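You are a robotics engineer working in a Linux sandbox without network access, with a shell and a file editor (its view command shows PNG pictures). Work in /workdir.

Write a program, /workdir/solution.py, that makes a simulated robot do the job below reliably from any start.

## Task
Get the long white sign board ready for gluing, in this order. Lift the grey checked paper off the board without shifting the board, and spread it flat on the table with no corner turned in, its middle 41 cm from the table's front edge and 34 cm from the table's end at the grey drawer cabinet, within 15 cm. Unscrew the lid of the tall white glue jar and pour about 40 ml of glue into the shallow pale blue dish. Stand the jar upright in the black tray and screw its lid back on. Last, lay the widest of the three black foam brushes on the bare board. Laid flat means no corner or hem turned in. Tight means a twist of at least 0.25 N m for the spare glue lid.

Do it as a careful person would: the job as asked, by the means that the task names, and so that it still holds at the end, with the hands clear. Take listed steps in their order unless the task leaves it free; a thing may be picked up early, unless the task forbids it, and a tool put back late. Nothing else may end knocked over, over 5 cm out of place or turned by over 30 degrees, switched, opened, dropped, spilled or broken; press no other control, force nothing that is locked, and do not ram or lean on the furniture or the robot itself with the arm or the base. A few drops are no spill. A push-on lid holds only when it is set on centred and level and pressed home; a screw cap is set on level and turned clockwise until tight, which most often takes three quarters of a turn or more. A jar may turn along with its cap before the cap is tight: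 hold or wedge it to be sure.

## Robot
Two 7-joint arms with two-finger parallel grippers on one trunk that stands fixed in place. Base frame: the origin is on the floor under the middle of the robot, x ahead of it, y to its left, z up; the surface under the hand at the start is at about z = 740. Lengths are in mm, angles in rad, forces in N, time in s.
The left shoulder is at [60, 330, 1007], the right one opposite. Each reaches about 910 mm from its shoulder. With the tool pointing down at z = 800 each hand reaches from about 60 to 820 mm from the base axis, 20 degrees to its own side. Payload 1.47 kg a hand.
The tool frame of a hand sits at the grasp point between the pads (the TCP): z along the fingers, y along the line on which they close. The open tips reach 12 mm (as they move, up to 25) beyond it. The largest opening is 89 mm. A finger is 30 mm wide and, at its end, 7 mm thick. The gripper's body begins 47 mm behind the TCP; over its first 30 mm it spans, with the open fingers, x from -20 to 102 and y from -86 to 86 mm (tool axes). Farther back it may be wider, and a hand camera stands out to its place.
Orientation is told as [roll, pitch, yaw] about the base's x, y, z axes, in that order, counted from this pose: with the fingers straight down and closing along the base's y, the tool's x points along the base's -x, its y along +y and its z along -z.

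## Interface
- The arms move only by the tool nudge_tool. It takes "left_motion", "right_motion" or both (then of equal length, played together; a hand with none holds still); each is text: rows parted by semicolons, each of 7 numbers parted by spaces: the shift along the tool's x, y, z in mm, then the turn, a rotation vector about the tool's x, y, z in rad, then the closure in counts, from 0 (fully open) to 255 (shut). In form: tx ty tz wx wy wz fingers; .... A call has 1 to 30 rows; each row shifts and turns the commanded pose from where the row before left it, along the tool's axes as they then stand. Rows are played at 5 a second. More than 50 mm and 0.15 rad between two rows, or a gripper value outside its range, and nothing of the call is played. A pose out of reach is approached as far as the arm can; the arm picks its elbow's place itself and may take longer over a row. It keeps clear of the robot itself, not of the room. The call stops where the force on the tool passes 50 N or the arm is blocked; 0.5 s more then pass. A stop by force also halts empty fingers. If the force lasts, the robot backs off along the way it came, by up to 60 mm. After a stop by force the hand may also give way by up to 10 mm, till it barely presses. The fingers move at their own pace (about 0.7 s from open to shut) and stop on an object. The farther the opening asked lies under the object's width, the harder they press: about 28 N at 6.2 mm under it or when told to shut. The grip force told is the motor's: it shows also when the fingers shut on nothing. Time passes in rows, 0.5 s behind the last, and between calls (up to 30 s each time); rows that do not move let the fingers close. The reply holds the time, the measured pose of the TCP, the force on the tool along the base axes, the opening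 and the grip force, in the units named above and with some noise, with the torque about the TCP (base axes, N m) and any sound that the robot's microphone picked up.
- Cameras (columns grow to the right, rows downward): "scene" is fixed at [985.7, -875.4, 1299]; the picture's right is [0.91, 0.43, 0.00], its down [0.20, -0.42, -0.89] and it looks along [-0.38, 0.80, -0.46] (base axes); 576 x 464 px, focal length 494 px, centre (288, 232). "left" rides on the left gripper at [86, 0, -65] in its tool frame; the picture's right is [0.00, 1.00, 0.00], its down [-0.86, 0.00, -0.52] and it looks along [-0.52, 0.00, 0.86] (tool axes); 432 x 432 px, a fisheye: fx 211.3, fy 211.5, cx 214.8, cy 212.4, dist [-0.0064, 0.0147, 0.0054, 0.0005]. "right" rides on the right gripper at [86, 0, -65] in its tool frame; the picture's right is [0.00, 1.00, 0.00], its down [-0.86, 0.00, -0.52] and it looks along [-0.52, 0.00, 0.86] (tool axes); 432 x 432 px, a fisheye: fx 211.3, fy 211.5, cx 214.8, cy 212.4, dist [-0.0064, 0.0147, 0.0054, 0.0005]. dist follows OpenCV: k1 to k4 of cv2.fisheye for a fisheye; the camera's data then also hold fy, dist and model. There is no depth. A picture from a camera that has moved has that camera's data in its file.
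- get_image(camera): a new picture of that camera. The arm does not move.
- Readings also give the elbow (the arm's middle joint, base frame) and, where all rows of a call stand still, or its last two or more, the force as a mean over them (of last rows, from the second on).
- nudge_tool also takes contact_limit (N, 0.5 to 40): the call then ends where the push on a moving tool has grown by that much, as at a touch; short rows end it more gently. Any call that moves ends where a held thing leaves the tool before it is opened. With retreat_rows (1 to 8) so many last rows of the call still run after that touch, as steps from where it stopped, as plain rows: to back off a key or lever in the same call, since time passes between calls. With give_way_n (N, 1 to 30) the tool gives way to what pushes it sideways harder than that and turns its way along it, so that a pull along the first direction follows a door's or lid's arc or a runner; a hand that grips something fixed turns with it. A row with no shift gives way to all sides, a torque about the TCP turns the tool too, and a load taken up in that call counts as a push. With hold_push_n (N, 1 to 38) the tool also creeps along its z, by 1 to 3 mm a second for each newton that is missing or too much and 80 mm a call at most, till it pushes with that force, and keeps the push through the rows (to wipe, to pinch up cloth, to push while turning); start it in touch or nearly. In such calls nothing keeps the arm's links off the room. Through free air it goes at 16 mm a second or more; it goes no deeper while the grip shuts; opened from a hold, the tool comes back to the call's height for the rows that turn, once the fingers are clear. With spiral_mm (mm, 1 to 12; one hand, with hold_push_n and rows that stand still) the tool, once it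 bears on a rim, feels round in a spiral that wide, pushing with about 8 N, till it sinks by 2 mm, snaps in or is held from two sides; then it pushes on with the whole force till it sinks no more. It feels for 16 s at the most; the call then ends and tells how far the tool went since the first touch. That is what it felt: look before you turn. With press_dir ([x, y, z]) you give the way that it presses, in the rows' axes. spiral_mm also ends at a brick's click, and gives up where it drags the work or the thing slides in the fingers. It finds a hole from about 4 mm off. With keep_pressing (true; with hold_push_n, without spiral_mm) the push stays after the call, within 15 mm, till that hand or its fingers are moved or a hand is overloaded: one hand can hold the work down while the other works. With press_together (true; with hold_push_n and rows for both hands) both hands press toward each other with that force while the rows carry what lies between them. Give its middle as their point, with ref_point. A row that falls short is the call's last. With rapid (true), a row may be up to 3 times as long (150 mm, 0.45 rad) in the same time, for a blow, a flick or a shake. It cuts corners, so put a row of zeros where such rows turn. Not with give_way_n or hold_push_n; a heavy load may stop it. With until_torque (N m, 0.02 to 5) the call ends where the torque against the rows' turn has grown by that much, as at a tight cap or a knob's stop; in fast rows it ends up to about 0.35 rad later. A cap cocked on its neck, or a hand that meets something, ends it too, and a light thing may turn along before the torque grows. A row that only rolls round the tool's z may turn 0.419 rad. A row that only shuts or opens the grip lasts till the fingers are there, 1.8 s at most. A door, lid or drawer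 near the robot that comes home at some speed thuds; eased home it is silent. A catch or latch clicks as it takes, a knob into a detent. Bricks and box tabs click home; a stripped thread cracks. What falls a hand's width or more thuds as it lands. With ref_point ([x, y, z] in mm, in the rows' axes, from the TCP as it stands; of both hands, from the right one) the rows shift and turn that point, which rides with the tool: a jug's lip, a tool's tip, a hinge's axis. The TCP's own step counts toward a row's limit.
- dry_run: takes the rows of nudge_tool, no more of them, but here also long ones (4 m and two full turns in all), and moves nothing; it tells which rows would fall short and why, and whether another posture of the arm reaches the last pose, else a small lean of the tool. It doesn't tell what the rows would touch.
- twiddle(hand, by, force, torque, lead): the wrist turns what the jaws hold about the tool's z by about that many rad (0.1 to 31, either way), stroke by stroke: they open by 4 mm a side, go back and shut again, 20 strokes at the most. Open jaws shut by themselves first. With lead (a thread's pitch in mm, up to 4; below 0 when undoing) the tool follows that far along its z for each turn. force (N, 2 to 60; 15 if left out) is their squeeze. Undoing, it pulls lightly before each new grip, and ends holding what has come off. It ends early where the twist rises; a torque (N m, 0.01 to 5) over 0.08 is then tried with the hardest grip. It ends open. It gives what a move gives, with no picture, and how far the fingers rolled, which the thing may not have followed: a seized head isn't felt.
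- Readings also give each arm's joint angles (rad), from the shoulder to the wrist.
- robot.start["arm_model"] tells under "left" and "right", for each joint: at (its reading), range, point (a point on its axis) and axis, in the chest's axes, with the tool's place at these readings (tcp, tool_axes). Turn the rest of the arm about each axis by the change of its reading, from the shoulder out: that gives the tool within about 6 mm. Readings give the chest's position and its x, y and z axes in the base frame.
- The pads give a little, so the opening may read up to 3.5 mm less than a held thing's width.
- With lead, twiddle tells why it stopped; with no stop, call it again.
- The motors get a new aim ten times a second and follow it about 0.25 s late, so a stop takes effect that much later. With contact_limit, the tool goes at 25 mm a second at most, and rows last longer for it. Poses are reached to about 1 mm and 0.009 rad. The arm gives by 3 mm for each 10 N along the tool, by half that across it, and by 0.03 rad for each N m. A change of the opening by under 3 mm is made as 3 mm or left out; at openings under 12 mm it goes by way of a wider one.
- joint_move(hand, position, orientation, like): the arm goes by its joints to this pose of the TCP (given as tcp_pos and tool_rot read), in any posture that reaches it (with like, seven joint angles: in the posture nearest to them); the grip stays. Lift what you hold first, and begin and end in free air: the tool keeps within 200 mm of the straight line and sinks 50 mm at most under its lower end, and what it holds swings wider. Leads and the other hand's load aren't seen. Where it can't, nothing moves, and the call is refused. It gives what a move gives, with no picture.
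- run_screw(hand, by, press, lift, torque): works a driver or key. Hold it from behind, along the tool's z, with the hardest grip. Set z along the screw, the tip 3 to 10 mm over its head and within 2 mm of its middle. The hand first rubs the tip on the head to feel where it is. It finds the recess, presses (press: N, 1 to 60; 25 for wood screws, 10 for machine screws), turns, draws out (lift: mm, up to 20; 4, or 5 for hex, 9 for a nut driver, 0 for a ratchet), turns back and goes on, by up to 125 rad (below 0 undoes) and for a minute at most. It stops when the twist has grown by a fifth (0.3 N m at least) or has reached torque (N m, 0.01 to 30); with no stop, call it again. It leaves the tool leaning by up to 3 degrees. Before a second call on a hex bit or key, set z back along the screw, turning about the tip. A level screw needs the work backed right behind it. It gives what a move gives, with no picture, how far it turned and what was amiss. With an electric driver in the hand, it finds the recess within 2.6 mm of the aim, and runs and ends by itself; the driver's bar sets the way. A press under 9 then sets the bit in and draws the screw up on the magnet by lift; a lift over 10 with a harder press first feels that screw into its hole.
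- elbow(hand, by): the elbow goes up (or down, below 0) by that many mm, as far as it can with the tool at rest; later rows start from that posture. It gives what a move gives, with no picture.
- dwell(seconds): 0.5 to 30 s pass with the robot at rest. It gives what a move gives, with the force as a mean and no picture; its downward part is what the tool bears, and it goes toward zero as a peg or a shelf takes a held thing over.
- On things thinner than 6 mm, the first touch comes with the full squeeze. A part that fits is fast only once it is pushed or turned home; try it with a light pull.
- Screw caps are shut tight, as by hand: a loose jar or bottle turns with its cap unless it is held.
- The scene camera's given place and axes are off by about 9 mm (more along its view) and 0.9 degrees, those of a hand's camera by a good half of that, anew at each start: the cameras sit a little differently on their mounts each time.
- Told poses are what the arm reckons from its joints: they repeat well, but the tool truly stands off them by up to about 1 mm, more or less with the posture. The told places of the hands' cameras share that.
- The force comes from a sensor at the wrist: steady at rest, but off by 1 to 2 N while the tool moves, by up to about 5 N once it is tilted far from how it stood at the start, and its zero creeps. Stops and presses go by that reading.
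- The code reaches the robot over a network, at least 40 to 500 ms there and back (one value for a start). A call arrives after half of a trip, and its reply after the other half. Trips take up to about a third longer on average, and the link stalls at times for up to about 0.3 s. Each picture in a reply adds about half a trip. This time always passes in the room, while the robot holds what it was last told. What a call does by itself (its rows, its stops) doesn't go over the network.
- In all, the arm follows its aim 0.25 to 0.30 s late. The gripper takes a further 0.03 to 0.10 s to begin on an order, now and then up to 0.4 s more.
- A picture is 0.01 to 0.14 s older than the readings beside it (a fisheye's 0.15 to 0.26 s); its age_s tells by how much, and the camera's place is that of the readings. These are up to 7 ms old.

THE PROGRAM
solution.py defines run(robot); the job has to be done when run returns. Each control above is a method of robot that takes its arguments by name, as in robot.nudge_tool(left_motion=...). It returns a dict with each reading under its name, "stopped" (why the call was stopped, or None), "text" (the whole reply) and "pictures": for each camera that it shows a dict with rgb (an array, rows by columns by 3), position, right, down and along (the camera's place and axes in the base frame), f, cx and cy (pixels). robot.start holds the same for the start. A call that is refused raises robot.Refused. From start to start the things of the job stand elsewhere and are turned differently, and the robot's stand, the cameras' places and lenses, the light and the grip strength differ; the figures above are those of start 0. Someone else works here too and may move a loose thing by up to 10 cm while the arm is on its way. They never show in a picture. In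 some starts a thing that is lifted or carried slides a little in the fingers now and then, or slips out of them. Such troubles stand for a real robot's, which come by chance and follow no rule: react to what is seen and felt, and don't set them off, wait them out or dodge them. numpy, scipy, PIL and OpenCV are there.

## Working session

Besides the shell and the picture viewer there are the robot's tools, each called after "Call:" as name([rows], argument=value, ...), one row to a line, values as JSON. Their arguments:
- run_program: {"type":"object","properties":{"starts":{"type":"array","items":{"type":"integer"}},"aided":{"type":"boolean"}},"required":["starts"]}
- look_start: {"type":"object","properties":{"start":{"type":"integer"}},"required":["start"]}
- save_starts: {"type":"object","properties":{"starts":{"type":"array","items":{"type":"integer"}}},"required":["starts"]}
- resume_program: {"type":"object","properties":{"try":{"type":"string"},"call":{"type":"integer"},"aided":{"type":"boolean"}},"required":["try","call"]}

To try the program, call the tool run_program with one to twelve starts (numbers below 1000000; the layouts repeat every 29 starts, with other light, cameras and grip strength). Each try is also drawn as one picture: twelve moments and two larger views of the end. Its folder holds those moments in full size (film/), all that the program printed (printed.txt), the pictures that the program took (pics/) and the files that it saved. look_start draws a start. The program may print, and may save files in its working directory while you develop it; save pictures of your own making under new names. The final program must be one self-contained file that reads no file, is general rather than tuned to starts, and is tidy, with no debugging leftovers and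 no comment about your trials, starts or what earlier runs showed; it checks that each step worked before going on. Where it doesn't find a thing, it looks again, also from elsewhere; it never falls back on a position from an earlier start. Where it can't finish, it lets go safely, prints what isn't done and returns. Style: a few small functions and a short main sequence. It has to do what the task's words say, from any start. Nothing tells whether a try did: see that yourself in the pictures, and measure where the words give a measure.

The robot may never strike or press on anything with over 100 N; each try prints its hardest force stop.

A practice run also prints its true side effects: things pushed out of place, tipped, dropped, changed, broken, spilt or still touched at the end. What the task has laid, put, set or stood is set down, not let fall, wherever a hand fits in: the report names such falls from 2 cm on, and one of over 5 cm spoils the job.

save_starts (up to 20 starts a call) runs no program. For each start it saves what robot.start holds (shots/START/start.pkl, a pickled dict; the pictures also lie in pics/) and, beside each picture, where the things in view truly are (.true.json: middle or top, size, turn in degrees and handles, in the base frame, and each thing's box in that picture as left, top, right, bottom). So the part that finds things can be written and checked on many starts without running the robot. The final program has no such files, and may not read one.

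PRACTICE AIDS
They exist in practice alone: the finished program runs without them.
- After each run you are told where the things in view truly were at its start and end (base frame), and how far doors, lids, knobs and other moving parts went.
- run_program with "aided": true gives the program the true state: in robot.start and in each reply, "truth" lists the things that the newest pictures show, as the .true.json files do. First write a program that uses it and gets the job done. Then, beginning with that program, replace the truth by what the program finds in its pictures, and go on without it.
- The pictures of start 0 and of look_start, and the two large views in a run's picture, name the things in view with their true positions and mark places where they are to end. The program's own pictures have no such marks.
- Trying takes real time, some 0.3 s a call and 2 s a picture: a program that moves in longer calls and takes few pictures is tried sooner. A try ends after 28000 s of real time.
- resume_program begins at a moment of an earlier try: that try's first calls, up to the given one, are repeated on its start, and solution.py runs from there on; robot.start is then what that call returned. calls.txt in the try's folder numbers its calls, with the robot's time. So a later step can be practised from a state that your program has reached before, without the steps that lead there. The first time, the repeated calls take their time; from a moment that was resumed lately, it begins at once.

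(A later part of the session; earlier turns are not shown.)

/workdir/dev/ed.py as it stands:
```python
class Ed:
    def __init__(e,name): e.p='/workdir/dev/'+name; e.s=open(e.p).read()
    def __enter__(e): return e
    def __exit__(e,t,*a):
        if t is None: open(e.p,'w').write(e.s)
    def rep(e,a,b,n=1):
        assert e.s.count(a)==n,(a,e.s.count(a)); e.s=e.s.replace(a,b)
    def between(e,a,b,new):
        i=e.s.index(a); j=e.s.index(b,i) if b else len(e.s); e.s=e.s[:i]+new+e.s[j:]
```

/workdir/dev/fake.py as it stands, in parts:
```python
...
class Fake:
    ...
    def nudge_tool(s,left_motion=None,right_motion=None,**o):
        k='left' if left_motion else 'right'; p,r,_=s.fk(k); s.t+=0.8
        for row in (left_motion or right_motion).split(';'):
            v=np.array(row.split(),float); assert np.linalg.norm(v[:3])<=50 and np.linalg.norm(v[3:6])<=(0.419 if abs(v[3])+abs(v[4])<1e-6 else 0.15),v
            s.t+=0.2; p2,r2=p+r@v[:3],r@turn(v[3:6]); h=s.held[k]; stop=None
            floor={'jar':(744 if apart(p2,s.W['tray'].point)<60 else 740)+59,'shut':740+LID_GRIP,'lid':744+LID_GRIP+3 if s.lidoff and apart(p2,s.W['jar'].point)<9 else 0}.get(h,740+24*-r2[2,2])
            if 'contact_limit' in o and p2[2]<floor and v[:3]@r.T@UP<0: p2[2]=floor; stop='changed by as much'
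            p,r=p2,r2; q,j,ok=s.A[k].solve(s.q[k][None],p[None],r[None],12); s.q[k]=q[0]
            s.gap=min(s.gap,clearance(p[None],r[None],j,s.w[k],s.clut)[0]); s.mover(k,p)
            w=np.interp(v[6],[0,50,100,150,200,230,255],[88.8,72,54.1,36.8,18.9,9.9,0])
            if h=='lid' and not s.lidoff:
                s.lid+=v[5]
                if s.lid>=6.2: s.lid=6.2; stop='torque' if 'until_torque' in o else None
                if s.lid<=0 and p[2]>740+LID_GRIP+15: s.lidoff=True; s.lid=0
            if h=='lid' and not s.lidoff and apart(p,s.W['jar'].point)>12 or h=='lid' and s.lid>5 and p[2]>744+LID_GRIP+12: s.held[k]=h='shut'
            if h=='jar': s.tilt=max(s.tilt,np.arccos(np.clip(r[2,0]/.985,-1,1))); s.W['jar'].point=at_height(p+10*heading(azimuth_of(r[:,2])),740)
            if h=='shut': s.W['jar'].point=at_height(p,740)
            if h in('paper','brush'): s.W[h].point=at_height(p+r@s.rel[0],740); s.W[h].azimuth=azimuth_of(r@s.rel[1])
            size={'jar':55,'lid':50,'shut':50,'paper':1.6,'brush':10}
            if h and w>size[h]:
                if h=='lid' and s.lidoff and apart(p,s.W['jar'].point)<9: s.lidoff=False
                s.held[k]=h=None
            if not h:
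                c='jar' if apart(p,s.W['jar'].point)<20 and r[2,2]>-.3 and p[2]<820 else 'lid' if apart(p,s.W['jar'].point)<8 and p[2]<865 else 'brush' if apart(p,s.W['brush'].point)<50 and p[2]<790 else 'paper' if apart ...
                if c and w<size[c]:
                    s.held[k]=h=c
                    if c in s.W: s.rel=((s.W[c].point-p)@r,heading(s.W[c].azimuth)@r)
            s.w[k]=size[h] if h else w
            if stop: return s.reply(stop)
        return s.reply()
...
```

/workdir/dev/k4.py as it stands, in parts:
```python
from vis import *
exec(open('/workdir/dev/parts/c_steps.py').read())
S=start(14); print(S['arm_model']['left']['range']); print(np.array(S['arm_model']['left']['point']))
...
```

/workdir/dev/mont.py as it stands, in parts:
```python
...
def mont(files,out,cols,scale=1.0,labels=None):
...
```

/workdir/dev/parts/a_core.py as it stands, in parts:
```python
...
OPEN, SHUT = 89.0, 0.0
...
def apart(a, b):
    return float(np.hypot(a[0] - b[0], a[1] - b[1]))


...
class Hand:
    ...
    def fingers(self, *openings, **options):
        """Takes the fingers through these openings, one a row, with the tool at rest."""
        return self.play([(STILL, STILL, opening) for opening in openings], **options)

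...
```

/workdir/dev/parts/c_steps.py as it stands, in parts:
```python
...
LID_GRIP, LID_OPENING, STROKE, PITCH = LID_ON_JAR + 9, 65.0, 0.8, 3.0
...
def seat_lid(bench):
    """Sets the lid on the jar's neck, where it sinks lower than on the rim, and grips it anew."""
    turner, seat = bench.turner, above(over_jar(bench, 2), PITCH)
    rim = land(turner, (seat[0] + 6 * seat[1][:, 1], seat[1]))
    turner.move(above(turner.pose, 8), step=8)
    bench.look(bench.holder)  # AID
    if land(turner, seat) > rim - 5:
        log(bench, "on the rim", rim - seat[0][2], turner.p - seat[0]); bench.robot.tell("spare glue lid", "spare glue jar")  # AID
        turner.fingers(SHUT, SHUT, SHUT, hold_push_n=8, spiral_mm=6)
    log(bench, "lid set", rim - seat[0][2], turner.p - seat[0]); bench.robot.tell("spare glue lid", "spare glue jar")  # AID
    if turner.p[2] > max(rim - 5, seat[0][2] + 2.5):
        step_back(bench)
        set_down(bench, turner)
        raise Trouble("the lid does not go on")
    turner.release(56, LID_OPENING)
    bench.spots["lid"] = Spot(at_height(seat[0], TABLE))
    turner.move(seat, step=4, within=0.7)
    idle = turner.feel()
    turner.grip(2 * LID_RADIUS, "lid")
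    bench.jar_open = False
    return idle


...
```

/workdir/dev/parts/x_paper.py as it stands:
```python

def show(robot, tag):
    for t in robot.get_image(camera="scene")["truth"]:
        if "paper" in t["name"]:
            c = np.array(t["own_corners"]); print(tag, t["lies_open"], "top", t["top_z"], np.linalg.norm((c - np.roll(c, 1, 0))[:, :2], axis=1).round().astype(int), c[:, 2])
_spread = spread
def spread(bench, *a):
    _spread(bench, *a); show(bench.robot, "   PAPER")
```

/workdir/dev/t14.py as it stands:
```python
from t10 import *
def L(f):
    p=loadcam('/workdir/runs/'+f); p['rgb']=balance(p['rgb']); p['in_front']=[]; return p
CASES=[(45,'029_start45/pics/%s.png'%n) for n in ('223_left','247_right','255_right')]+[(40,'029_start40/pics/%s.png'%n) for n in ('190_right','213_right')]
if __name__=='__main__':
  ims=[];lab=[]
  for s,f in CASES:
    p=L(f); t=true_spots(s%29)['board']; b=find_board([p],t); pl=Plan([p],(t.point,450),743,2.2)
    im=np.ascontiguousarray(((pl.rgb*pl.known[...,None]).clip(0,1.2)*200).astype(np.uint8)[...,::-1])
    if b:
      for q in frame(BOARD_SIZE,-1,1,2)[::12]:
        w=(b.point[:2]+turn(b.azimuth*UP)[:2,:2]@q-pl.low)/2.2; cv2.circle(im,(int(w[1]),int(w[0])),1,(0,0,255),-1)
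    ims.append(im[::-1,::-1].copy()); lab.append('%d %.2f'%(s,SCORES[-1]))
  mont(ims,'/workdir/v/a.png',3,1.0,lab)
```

```bash
cd /workdir; grep -v "survey\|puddle\|twist\|pull" runs/029_start45/printed.txt | cut -c1-190 | sed -n 8,50p
```

```text
  77.3 #37 glance right jar(-4.2 -3.6) 0.86
  81.2 #39 glance right jar(+1.6 -4.7) 0.88
  81.2 #39 calibrated [-1.16  5.52  0.  ] jar(-0.4 +0.6)
  98.1 #47 jar held 55.4 [ 1.36  0.81 -0.35  1.9   2.48  1.17 -2.65]
 101.1 #49 glance right jar(+0.2 +0.6) 0.86
 160.9 #69 glance right dish(-4.2 +8.1) 0.88
   call 111 joint_move STOP stopped (right hand): the held thing left the tool; the commanded pose is now the measured one
   call 111 heard thud
   call 111 joint_move MOVED spare glue lid [ 547. -203.  955.] -> [ 300. -600.  747.] tilt 0 in hand [ 2. -1. 15.] -> [ -1.  -0. 303.]
 217.5 #111 TROUBLE stand_jar the lid slipped out of the fingers
 226.6 #115 glance right tray(+5.3 +7.8) 0.85
 232.9 #118 stood [-0.12  0.81  0.8 ] [ 1.17  0.64 -0.5   2.3   2.01  1.55 -2.78]
 251.6 #128 glance right lid(+1.5 -0.8) 0.86
 254.9 #131 glance right lid(+0.3 -2.5) 0.85
 258.0 #133 glance right lid(+2.0 -0.1) 0.86
 258.0 #133 calibrated [1.59 4.89 0.  ] lid(-0.8 +0.1)
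 269.9 #139 hold plan left 0.87 -1.9 [ 1.29  0.11 -0.6   2.39  1.79  1.26 -2.47] [0. 0. 0.]
 273.0 #141 glance right jar(-2.2 -0.6) 0.7
 276.0 #143 glance right jar(-0.2 -2.6) 0.74
 276.0 #143 calibrated [-1.07  5.15  0.  ] jar(+0.4 -0.0)
 291.8 #149 jar held 55.1 [ 1.13  0.63 -0.45  2.29  1.99  1.52 -2.79]
   call 150 joint_move MOVED spare glue lid [ 301. -601. 1034.] -> [ 291. -143.  957.] tilt 0 in hand [ 1.  0. 16.] -> [ 2.  0. 13.]
 295.7 #151 glance right jar(-0.9 +0.4) 0.73
   call 152 nudge_tool MOVED spare glue lid [ 291. -143.  957.] -> [ 292. -143.  871.] tilt 0 in hand [ 2.  0. 13.] -> [2. 0. 8.]
 301.2 #156 lid set [-0.31 -0.73  0.2 ] 49.3
      true spare glue lid [292.0, -143.0, 847.0] -129.0 0 [840.0, 855.0]
      true spare glue jar [292.0, -141.0, 792.0] -116.0 0 [744.0, 840.0]
   call 157 nudge_tool MOVED spare glue lid [ 292. -143.  847.] -> [ 293. -141.  839.] tilt 0 in hand [2. 0. 8.] -> [ 1. -0. 16.]
 310.6 #162 screw 0.8 855.0 49.7 
 317.0 #164 screw 1.6 854.5 50.4 
 323.0 #166 screw 2.4 854.5 50.8 
 329.0 #168 screw 3.2 854.8 50.8 
 335.0 #170 screw 4.0 854.6 50.0 
 341.0 #172 screw 4.8 854.4 50.0 
 347.0 #174 screw 5.61 854.8 50.4 
   call 176 nudge_tool STOP stopped in row 8 (right hand): the torque grew by the amount asked; the commanded pose is now the measured one
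 356.1 #178 screw 6.29 854.8 50.8 stopped in row 8 (ri
      true spare glue lid [292.0, -141.0, 836.0] -129.0 0 [828.0, 843.0]
      true spare glue jar [292.0, -141.0, 792.0] -117.0 0 [744.0, 840.0]
 374.5 #187 glance left board(-2.3 +22.9) 0.77
 382.7 #191 glance right brush(-4.6 -1.5) 0.98
 388.7 #195 glance right brush(-9.3 -2.6) 0.98
 406.1 #202 brush plan right [ 437.76 -298.24  771.13] [ 0.46  0.14 -0.88] [ 845.21 -137.37  774.74] [ 0.43  0.33 -0.84]
```

```bash
cd /workdir/dev; python3 - <<'E'
from ed import Ed
with Ed('parts/c_steps.py') as e:
    e.rep('''        turner.fingers(SHUT, SHUT, SHUT, hold_push_n=8, spiral_mm=6)
''','''        rim = max(rim, turner.p[2])
        turner.fingers(SHUT, SHUT, SHUT, hold_push_n=8, spiral_mm=6)
''')
with Ed('fake.py') as e:
    e.rep("744+LID_GRIP+3 if s.lidoff and apart(p2,s.W['jar'].point)<9 else 0","744+LID_GRIP+(3 if apart(p2,s.W['jar'].point)<3 else 12) if s.lidoff and apart(p2,s.W['jar'].point)<30 else 0")
E
bash build.sh dev; KEYS="TROUBLE,rim" OMP_NUM_THREADS=1 timeout 500 python3 fake.py 0 0 13; bash build.sh dev x_paper.py; cat summ.py
```

```text
0 | t364 calls 167 cpu5 gap45
13 | t331 calls 153 cpu4 gap84
import json,sys,pickle,glob
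import numpy as np
def truth(s):
    T={}
    for c in ['scene','left','right']:
        for t in json.load(open(f'shots/{s}/pics/000_{c}.true.json'))['things']:
            k=t['name']+('_top' if 'top' in t else '')
            T[k]=t
    return T
if __name__=='__main__':
  for s in range(40):
    T=truth(s); d=pickle.load(open(f'shots/{s}/start.pkl','rb'))
    def g(n):
        t=T.get(n)
        if t is None: return 'None'
        c=t.get('centre',t.get('top'))
        return '(%d,%d,%d|%s)'%(*c,t.get('yaw'))
    print(s,'paper',g('long gingham paper'),'board',g('long sign board'),'goal',g('left of the table_top'),'jar',g('spare glue jar'),'dish',g('glue dish'),'tray',g('black drip tray'),'brush',g('wide foam brush'))
  for s in range(40):
    T=truth(s); d=pickle.load(open(f'shots/{s}/start.pkl','rb'))
    print(s,d['left_tcp_pos'],d['right_tcp_pos'],d['left_tool_rot'],d['right_tool_rot'],d['chest position'],d['scene']['position'] if 'scene' in d else d['pictures']['scene']['position'],[ (k, T[k].get('size')) for k in ['spare glue jar','spare glue lid','glue dish','black drip tray','long sign board','wide foam brush'] if k in T])
  names={}
  for s in range(40):
    for k in truth(s): names[k]=names.get(k,0)+1
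  print(names)
```

Call:
run_program(starts=[42,43,44], aided=true)

```text
start 42: the program ran to its end; ended at 172 s after 86 calls; force stops 0; side effects: none; picture: runs/048_start42/film.png
truly, at the start (base frame, mm): long gingham paper middle [995.0, -139.0, 745.0], its own corners [[1149.0, -177.0, 745.0], [1112.0, -32.0, 745.0], [841.0, -101.0, 745.0], [878.0, -247.0, 745.0]], 100% lying open; left of the table top [635.0, 170.0, 740.0], turned -90.0 degrees; spare glue jar middle [336.0, -31.0, 788.0], turned -16.0 degrees; glue dish middle [480.0, -60.0, 757.0], turned -90.0 degrees; black drip tray top [409.0, -328.0, 743.0], turned -8.0 degrees; wide foam brush middle [297.0, -506.0, 746.0], turned -12.0 degrees; long sign board middle [912.0, -165.0, 742.0], turned 108.0 degrees; spare glue lid middle [336.0, -31.0, 832.0], turned -16.0 degrees; black drip tray middle [409.0, -330.0, 748.0], turned -8.0 degrees; house-shaped wooden box middle [643.0, -439.0, 758.0], turned -130.0 degrees; red house plaque middle [639.0, -443.0, 749.0], turned -130.0 degrees; wide foam brush head middle [374.0, -523.0, 747.0]; black candle holder middle [737.0, -430.0, 799.0], turned -90.0 degrees; masking tape roll middle [818.0, -412.0, 849.0], turned -55.0 degrees; round foam dauber head middle [802.0, -422.0, 804.0]; blue rag middle [589.0, 416.0, 743.0], its own corners [[507.0, 486.0, 743.0], [519.0, 339.0, 743.0], [665.0, 347.0, 746.0], [654.0, 494.0, 743.0]], 100% lying open
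truly, at the end (base frame, mm): long gingham paper middle [636.0, 169.0, 743.0], its own corners [[777.0, 97.0, 740.0], [774.0, 247.0, 740.0], [496.0, 235.0, 753.0], [498.0, 96.0, 744.0]], 100% lying open; left of the table top [635.0, 170.0, 740.0], turned -90.0 degrees; spare glue jar middle [336.0, -31.0, 788.0], turned -16.0 degrees; glue dish middle [480.0, -60.0, 757.0], turned -90.0 degrees; black drip tray top [409.0, -328.0, 743.0], turned -8.0 degrees; wide foam brush middle [297.0, -506.0, 746.0], turned -12.0 degrees; long sign board middle [912.0, -165.0, 742.0], turned 108.0 degrees; wide foam brush head middle [374.0, -523.0, 747.0]; black drip tray middle [409.0, -330.0, 748.0], turned -8.0 degrees
  15.3 #12 survey [0.91 0.86 0.95 0.63 0.84 0.94] corner@(223 505) paper(+1.5 +9.3) tray(-1.9 +7.9) dish(+4.9 -9.3) jar(-3.6 +7.6) brush(+1.5 +5.5)
  40.3 #16 glance right paper(-3.5 +3.6) 0.87
  46.2 #20 glance right paper(-1.1 +3.0) 0.86
  62.7 #25 paper lifted right 1.7 [ 0.62  0.17 -0.76]
  82.8 #32 pressed [ 0.  0. -1.] [-0.07  0.78  1.5 ]
   PAPER 1.0 top 755.0 [279 150 278 139] [740. 740. 753. 744.]
  93.4 #38 glance left paper(+1.1 -7.7) 0.91
  93.4 #38 hold plan left 0.76 -1.5 [-0.62 -0.59  1.08  2.81  2.1   1.54 -2.35] [0. 0. 0.]
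 101.7 #41 glance right jar(-3.8 +4.1) 1.01
 103.0 #43 glance right jar:NONE 0.31
 103.0 #43 TROUBLE unscrew the jar is not where it was
 109.0 #46 glance right jar(-6.1 +1.4) 1.02
 109.0 #46 hold plan left 0.76 -1.5 [-0.6  -0.58  1.08  2.8   2.12  1.52 -2.35] [0. 0. 0.]
 111.9 #48 glance right jar(-4.2 +4.3) 1.02
 114.0 #50 glance right jar:NONE 0.47
 114.0 #50 TROUBLE unscrew the jar is not where it was
 120.5 #53 glance right jar(-5.8 +1.7) 1.03
 120.5 #53 hold plan left 0.76 -1.5 [-0.6  -0.58  1.08  2.8   2.12  1.52 -2.35] [0. 0. 0.]
 123.8 #55 glance right jar(-4.0 +4.2) 1.0
 125.3 #57 glance right jar:NONE 0.36
 125.3 #57 TROUBLE unscrew the jar is not where it was
 131.8 #60 glance right jar(-5.7 +1.7) 1.02
 131.8 #60 hold plan left 0.76 -1.5 [-0.6  -0.58  1.08  2.8   2.12  1.52 -2.35] [0. 0. 0.]
 135.3 #62 glance right jar(-4.1 +4.3) 1.0
 136.8 #64 glance right jar:NONE 0.4
 136.8 #64 TROUBLE unscrew the jar is not where it was
 143.3 #67 glance right jar(-5.8 +1.9) 1.01
 143.3 #67 hold plan left 0.76 -1.5 [-0.6  -0.58  1.08  2.8   2.12  1.52 -2.35] [0. 0. 0.]
 146.9 #69 glance right jar(-4.0 +4.4) 1.01
 148.4 #71 glance right jar:NONE 0.35
 148.4 #71 TROUBLE unscrew the jar is not where it was
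 154.4 #74 glance right jar(-5.6 +1.3) 1.03
 154.4 #74 hold plan left 0.76 -1.5 [-0.6  -0.58  1.08  2.8   2.12  1.52 -2.35] [0. 0. 0.]
 156.7 #76 glance right jar(-3.9 +4.4) 0.99
 158.0 #78 glance right jar:NONE 0.47
 158.0 #78 TROUBLE unscrew the jar is not where it was
 164.4 #81 glance right jar(-5.8 +1.9) 1.03
 164.4 #81 hold plan left 0.76 -1.5 [-0.6  -0.58  1.08  2.8   2.12  1.52 -2.35] [0. 0. 0.]
 167.5 #83 glance right jar(-4.3 +4.1) 1.04
 168.9 #85 glance right jar:NONE 0.37
 168.9 #85 TROUBLE unscrew the jar is not where it was
Not done (the jar is not where it was): unscrew the lid, pour the glue, stand the jar in the tray, screw the lid on, lay the brush on the board.

start 43: the program ran to its end; ended at 183 s after 91 calls; force stops 0; side effects: none; picture: runs/048_start43/film.png
truly, at the start (base frame, mm): long gingham paper middle [790.0, -66.0, 745.0], its own corners [[634.0, -33.0, 745.0], [676.0, -177.0, 745.0], [945.0, -99.0, 745.0], [903.0, 45.0, 745.0]], 100% lying open; left of the table top [635.0, 220.0, 740.0], turned -90.0 degrees; spare glue jar middle [374.0, 28.0, 788.0], turned -53.0 degrees; glue dish middle [480.0, -10.0, 757.0], turned -90.0 degrees; black drip tray top [270.0, -202.0, 743.0], turned -5.0 degrees; wide foam brush middle [259.0, -554.0, 746.0], turned 44.0 degrees; long sign board middle [872.0, -37.0, 742.0], turned -70.0 degrees; spare glue lid middle [374.0, 28.0, 832.0], turned -53.0 degrees; black drip tray middle [270.0, -204.0, 748.0], turned -5.0 degrees; house-shaped wooden box middle [643.0, -389.0, 758.0], turned -130.0 degrees; red house plaque middle [639.0, -393.0, 749.0], turned -130.0 degrees; wide foam brush head middle [316.0, -499.0, 747.0]; black candle holder middle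 [737.0, -380.0, 799.0], turned -90.0 degrees
truly, at the end (base frame, mm): long gingham paper middle [634.0, 243.0, 745.0], its own corners [[485.0, 283.0, 747.0], [507.0, 156.0, 751.0], [784.0, 193.0, 740.0], [758.0, 341.0, 740.0]], 98% lying open; left of the table top [635.0, 220.0, 740.0], turned -90.0 degrees; spare glue jar middle [374.0, 28.0, 788.0], turned -53.0 degrees; glue dish middle [480.0, -10.0, 757.0], turned -90.0 degrees; black drip tray top [270.0, -202.0, 743.0], turned -5.0 degrees; wide foam brush middle [259.0, -554.0, 746.0], turned 44.0 degrees; long sign board middle [872.0, -37.0, 742.0], turned -70.0 degrees; wide foam brush head middle [316.0, -499.0, 747.0]; blue rag middle [589.0, 466.0, 743.0], its own corners [[507.0, 536.0, 743.0], [519.0, 389.0, 743.0], [665.0, 397.0, 746.0], [655.0, 544.0, 743.0]], 100% lying open
6.6 -1.0) dish(+2.7 -0.1) jar(+0.2 -3.0) brush(-0.3 +3.1)
  41.6 #16 glance right paper(-4.8 -4.8) 0.89
  45.6 #19 glance right paper(-7.6 -7.5) 0.86
  62.1 #24 paper lifted right 1.6 [ 0.1   0.03 -1.  ]
   call 31 nudge_tool MOVED long gingham paper [636. 216. 749.] -> [633. 243. 748.] tilt None in hand [-10. 128.  61.] -> [ 18. 126.  20.]
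  79.5 #31 pressed [ 0.  0. -1.] [-0.23  0.39  4.1 ]
   PAPER 0.98 top 761.0 [279 129 279 150] [747. 751. 740. 740.]
  88.6 #37 glance left paper(+5.8 -3.8) 0.9
  88.6 #37 hold plan left 0.64 -1.7 [-0.94 -0.1   1.11  2.55  1.55  1.48 -2.5 ] [0. 0. 0.]
  95.1 #40 glance right jar(-4.5 -2.6) 0.98
  96.4 #42 glance right jar:NONE 0.24
  96.4 #42 TROUBLE unscrew the jar is not where it was
 102.6 #45 glance left jar(+1.6 -3.7) 0.9
 102.6 #45 hold plan left 0.64 -1.7 [-0.93 -0.09  1.11  2.54  1.55  1.47 -2.5 ] [0. 0. 0.]
 110.0 #48 glance right jar(-4.1 -1.9) 0.98
 111.3 #50 glance right jar:NONE 0.22
 111.3 #50 TROUBLE unscrew the jar is not where it was
 117.4 #53 glance left jar(+1.8 -5.4) 0.94
 117.4 #53 hold plan left 0.64 -1.7 [-0.93 -0.09  1.11  2.54  1.55  1.46 -2.5 ] [0. 0. 0.]
 124.7 #56 glance right jar(-4.5 -2.5) 0.97
 125.9 #58 glance right jar:NONE 0.23
 125.9 #58 TROUBLE unscrew the jar is not where it was
 131.2 #61 glance left jar(+1.8 -4.7) 0.87
 131.2 #61 hold plan left 0.64 -1.7 [-0.93 -0.09  1.11  2.54  1.55  1.46 -2.5 ] [0. 0. 0.]
 137.9 #64 glance right jar(-4.6 -2.9) 1.0
 140.0 #66 glance right jar:NONE 0.24
 140.0 #66 TROUBLE unscrew the jar is not where it was
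 146.0 #69 glance left jar(+2.3 -4.3) 0.91
 146.0 #69 hold plan left 0.64 -1.7 [-0.93 -0.08  1.11  2.54  1.55  1.46 -2.5 ] [0. 0. 0.]
 153.3 #72 glance right jar(-4.6 -2.9) 1.0
 154.4 #74 glance right jar:NONE 0.23
 154.4 #74 TROUBLE unscrew the jar is not where it was
 159.9 #77 glance left jar(+0.6 -5.3) 0.92
 159.9 #77 hold plan left 0.63 -1.7 [-0.93 -0.09  1.11  2.55  1.56  1.47 -2.5 ] [0. 0. 0.]
 165.9 #80 glance right jar(-4.9 -2.2) 0.97
 167.2 #82 glance right jar:NONE 0.22
 167.2 #82 TROUBLE unscrew the jar is not where it was
 172.3 #85 glance left jar(+1.2 -5.0) 0.92
 172.3 #85 hold plan left 0.64 -1.7 [-0.93 -0.09  1.11  2.54  1.56  1.46 -2.5 ] [0. 0. 0.]
 178.7 #88 glance right jar(-4.8 -2.4) 0.95
 179.8 #90 glance right jar:NONE 0.24
 179.8 #90 TROUBLE unscrew the jar is not where it was
Not done (the jar is not where it was): unscrew the lid, pour the glue, stand the jar in the tray, screw the lid on, lay the brush on the board.

start 44: the program ran to its end; ended at 394 s after 189 calls; force stops 0; side effects: none; picture: runs/048_start44/film.png
truly, at the start (base frame, mm): long gingham paper middle [767.0, -139.0, 745.0], its own corners [[640.0, -44.0, 745.0], [617.0, -192.0, 745.0], [894.0, -235.0, 745.0], [917.0, -87.0, 745.0]], 100% lying open; left of the table top [635.0, 170.0, 740.0], turned -90.0 degrees; spare glue jar middle [289.0, -228.0, 788.0], turned 18.0 degrees; glue dish middle [480.0, -60.0, 757.0], turned -90.0 degrees; black drip tray top [327.0, -12.0, 743.0], turned 92.0 degrees; wide foam brush middle [381.0, -340.0, 746.0], turned 54.0 degrees; long sign board middle [854.0, -148.0, 742.0], turned -95.0 degrees; spare glue lid middle [289.0, -228.0, 832.0], turned 18.0 degrees; black drip tray middle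 [328.0, -12.0, 748.0], turned 92.0 degrees; wide foam brush head middle [427.0, -276.0, 747.0]
truly, at the end (base frame, mm): long gingham paper middle [651.0, 184.0, 744.0], its own corners [[726.0, 319.0, 741.0], [576.0, 318.0, 740.0], [576.0, 49.0, 740.0], [726.0, 49.0, 740.0]], 97% lying open; left of the table top [635.0, 170.0, 740.0], turned -90.0 degrees; spare glue jar middle [329.0, -14.0, 792.0], turned 28.0 degrees; glue dish middle [480.0, -60.0, 757.0], turned -90.0 degrees; black drip tray top [327.0, -12.0, 743.0], turned 92.0 degrees; wide foam brush middle [817.0, -149.0, 751.0], turned -5.0 degrees; long sign board middle [854.0, -148.0, 742.0], turned -95.0 degrees
 #39 glance left jar(-1.4 -17.3) 0.79
  95.9 #41 glance left jar(+13.0 -5.4) 0.79
  95.9 #41 calibrated [12.6  -3.59  8.11] [0.35] jar(-1.9 +0.8)
 112.6 #47 jar held 55.6 [-1.45  0.56  0.76  2.75  0.8   1.09 -2.91]
 116.6 #49 glance left jar(+0.5 +0.7) 1.14
 128.2 #56 pull 50.8 [-2.12  0.22 -4.5 ] 848.7
 132.8 #57 pull 50.8 [-2.28  0.13 -3.43] 849.0
 137.3 #58 pull 50.0 [-2.17  0.66 -3.4 ] 849.2
 141.8 #59 pull 50.0 [-2.16  0.08 -4.7 ] 849.4
 146.4 #60 pull 50.4 [-2.11  0.99 -3.15] 849.7
 151.0 #61 pull 50.8 [-2.17 -0.19 -3.55] 850.0
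 155.6 #62 pull 50.4 [-2.03  0.21 -3.01] 850.5
 160.1 #63 pull 49.6 [-0.44  0.17 -0.08] 853.0
 176.1 #70 glance left dish(-1.3 -5.2) 0.88
 181.5 #73 puddle 45 0.0 
 184.3 #76 puddle 48 0.0 
 187.1 #79 puddle 51 0.0 
 189.9 #82 puddle 54 0.0 
 192.8 #85 puddle 57 0.0 
 195.6 #88 puddle 60 0.0 
 198.4 #91 puddle 63 1.73 (9.0, 53.4, 0.49)
 202.9 #94 puddle 63 4.8 (16.5, 53.5, 0.44)
 205.7 #97 puddle 66 7.64 (21.6, 53.8, 0.57)
 210.2 #100 puddle 66 13.72 (29.3, 53.5, 0.51)
 217.6 #103 puddle 73.32 30.37 (40.6, 54.3, 0.5)
 223.2 #106 puddle 45 40.12 (42.0, 53.7, 0.57)
 236.6 #113 glance left tray(+0.6 -2.0) 0.95
 243.4 #116 stood [0.26 0.21 0.1 ] [-0.79  0.83  1.    2.56  1.36  0.74 -2.97]
 250.6 #121 glance left jar(-0.5 +0.8) 0.67
 262.7 #131 lid set 8.2 [-0.1  -0.35 -1.1 ]
      true spare glue lid [329.0, -14.0, 839.0] 35.0 0 [831.0, 846.0]
      true spare glue jar [329.0, -14.0, 792.0] 29.0 0 [744.0, 840.0]
 271.4 #136 screw 0.8 855.3 49.6 
 277.4 #138 screw 1.59 854.9 50.4 
 283.3 #140 screw 2.39 855.3 50.8 
 289.3 #142 screw 3.19 854.9 50.4 
 295.3 #144 screw 3.98 855.3 49.6 
 301.3 #146 screw 4.78 854.8 50.0 
 307.3 #148 screw 5.58 854.6 50.8 
   call 150 nudge_tool STOP stopped in row 8 (left hand): the torque grew by the amount asked; the commanded pose is now the measured one
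      twist [0.05 0.03 0.06]
      twist [0.04 0.03 0.46]
 316.5 #152 screw 6.27 855.1 50.8 stopped in row 8 (le
      true spare glue lid [329.0, -14.0, 836.0] 35.0 0 [828.0, 843.0]
      true spare glue jar [329.0, -14.0, 792.0] 27.0 0 [744.0, 840.0]
 335.1 #162 glance right board(-0.1 -3.8) 1.04
 343.3 #165 glance right brush(+3.2 +3.3) 0.98
 350.1 #169 glance right brush(+4.3 +2.3) 0.97
 366.6 #176 brush plan right [ 398.11 -320.23  771.25] [ 0.28  0.39 -0.88] [ 842.63 -150.69  776.25] [ 0.48 -0.05 -0.88]
 369.7 #178 brush down 10.1 [ 0.07 -0.51 -0.55]
 376.9 #183 glance right board(-0.6 -3.3) 1.0
 384.6 #186 glance right brush(+5.6 -2.7) 0.98
```

```bash
cd /workdir/dev; cat > t17.py <<'E'
from t14 import *
import sys
def rawims(d,idx):
    fs=[f for f in sorted(glob.glob('/workdir/runs/%s/pics/*.png'%d)) if '000_' not in f]
    return [(os.path.basename(fs[i]),cv2.imread(fs[i])) for i in idx]
if __name__=='__main__':
    ims=[]
    for a in sys.argv[1:]:
        d,i=a.split(':'); ims+=rawims(d,[int(k) for k in i.split(',')])
    mont([i for _,i in ims],'/workdir/v/a.png',3,1.0,[n for n,_ in ims])
E
python3 t17.py 048_start42:10,11,12 048_start44:10,11,12
```

```text
(no output)
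```

View /workdir/v/a.png

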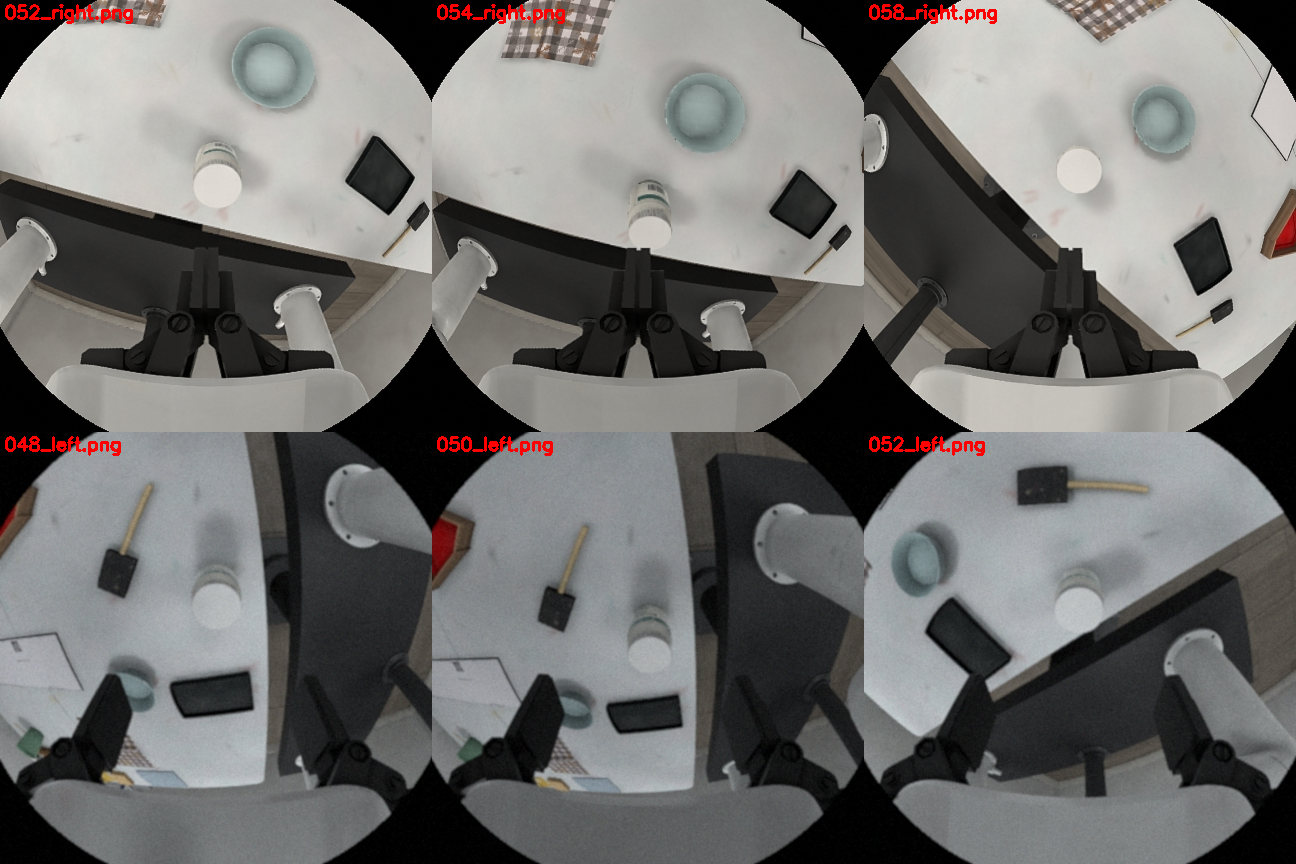

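```bash
cd /workdir; head -14 runs/048_start44/printed.txt | cut -c1-150; ls runs/048_start44 runs/048_start44/film
```

```text
  16.0 #12 survey [0.96 0.87 0.93 0.75 1.13 0.94] corner@(235 517) paper(+1.8 -4.0) tray(+15.6 +4.3) dish(+15.8 +3.0) jar(+3.8 +0.0) brush(+2.5 +2.1)
  40.5 #15 glance right paper(+0.2 -3.9) 0.87
  47.2 #18 glance right paper(+5.1 -2.4) 0.86
   call 22 nudge_tool MOVED long gingham paper [ 769. -141.  750.] -> [ 767. -138.  804.] tilt None in hand [39. -0. 32.] -> [34.  0. 75.]
  60.0 #23 paper lifted right 1.7 [ 0.03  0.2  -0.98]
   call 24 nudge_tool MOVED long gingham paper [ 767. -137.  807.] -> [651. 177. 747.] tilt None in hand [35. -0. 75.] -> [40.  0. 43.]
  78.7 #29 pressed [ 0.2  -0.   -0.98] [0.54 0.74 0.99]
   PAPER 0.97 top 770.0 [270 150 269 150] [741. 740. 740. 740.]
  88.2 #35 glance left paper(+15.9 -11.4) 0.84
  88.2 #35 hold plan right 0.62 1.5 [-1.6  -0.53  0.91  2.78  1.1   2.12 -2.78] [0. 0. 0.]
  91.3 #37 glance left jar(-0.3 -15.2) 0.65
  92.8 #39 glance left jar(-1.4 -17.3) 0.79
  95.9 #41 glance left jar(+13.0 -5.4) 0.79
  95.9 #41 calibrated [12.6  -3.59  8.11] [0.35] jar(-1.9 +0.8)
runs/048_start44:
calls.txt
film
film.png
pics
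printed.txt
solution.py

runs/048_start44/film:
00_0s.png
01_37s.png
02_66s.png
03_81s.png
04_100s.png
05_126s.png
06_151s.png
07_193s.png
08_230s.png
09_271s.png
10_342s.png
11_394s.png
```

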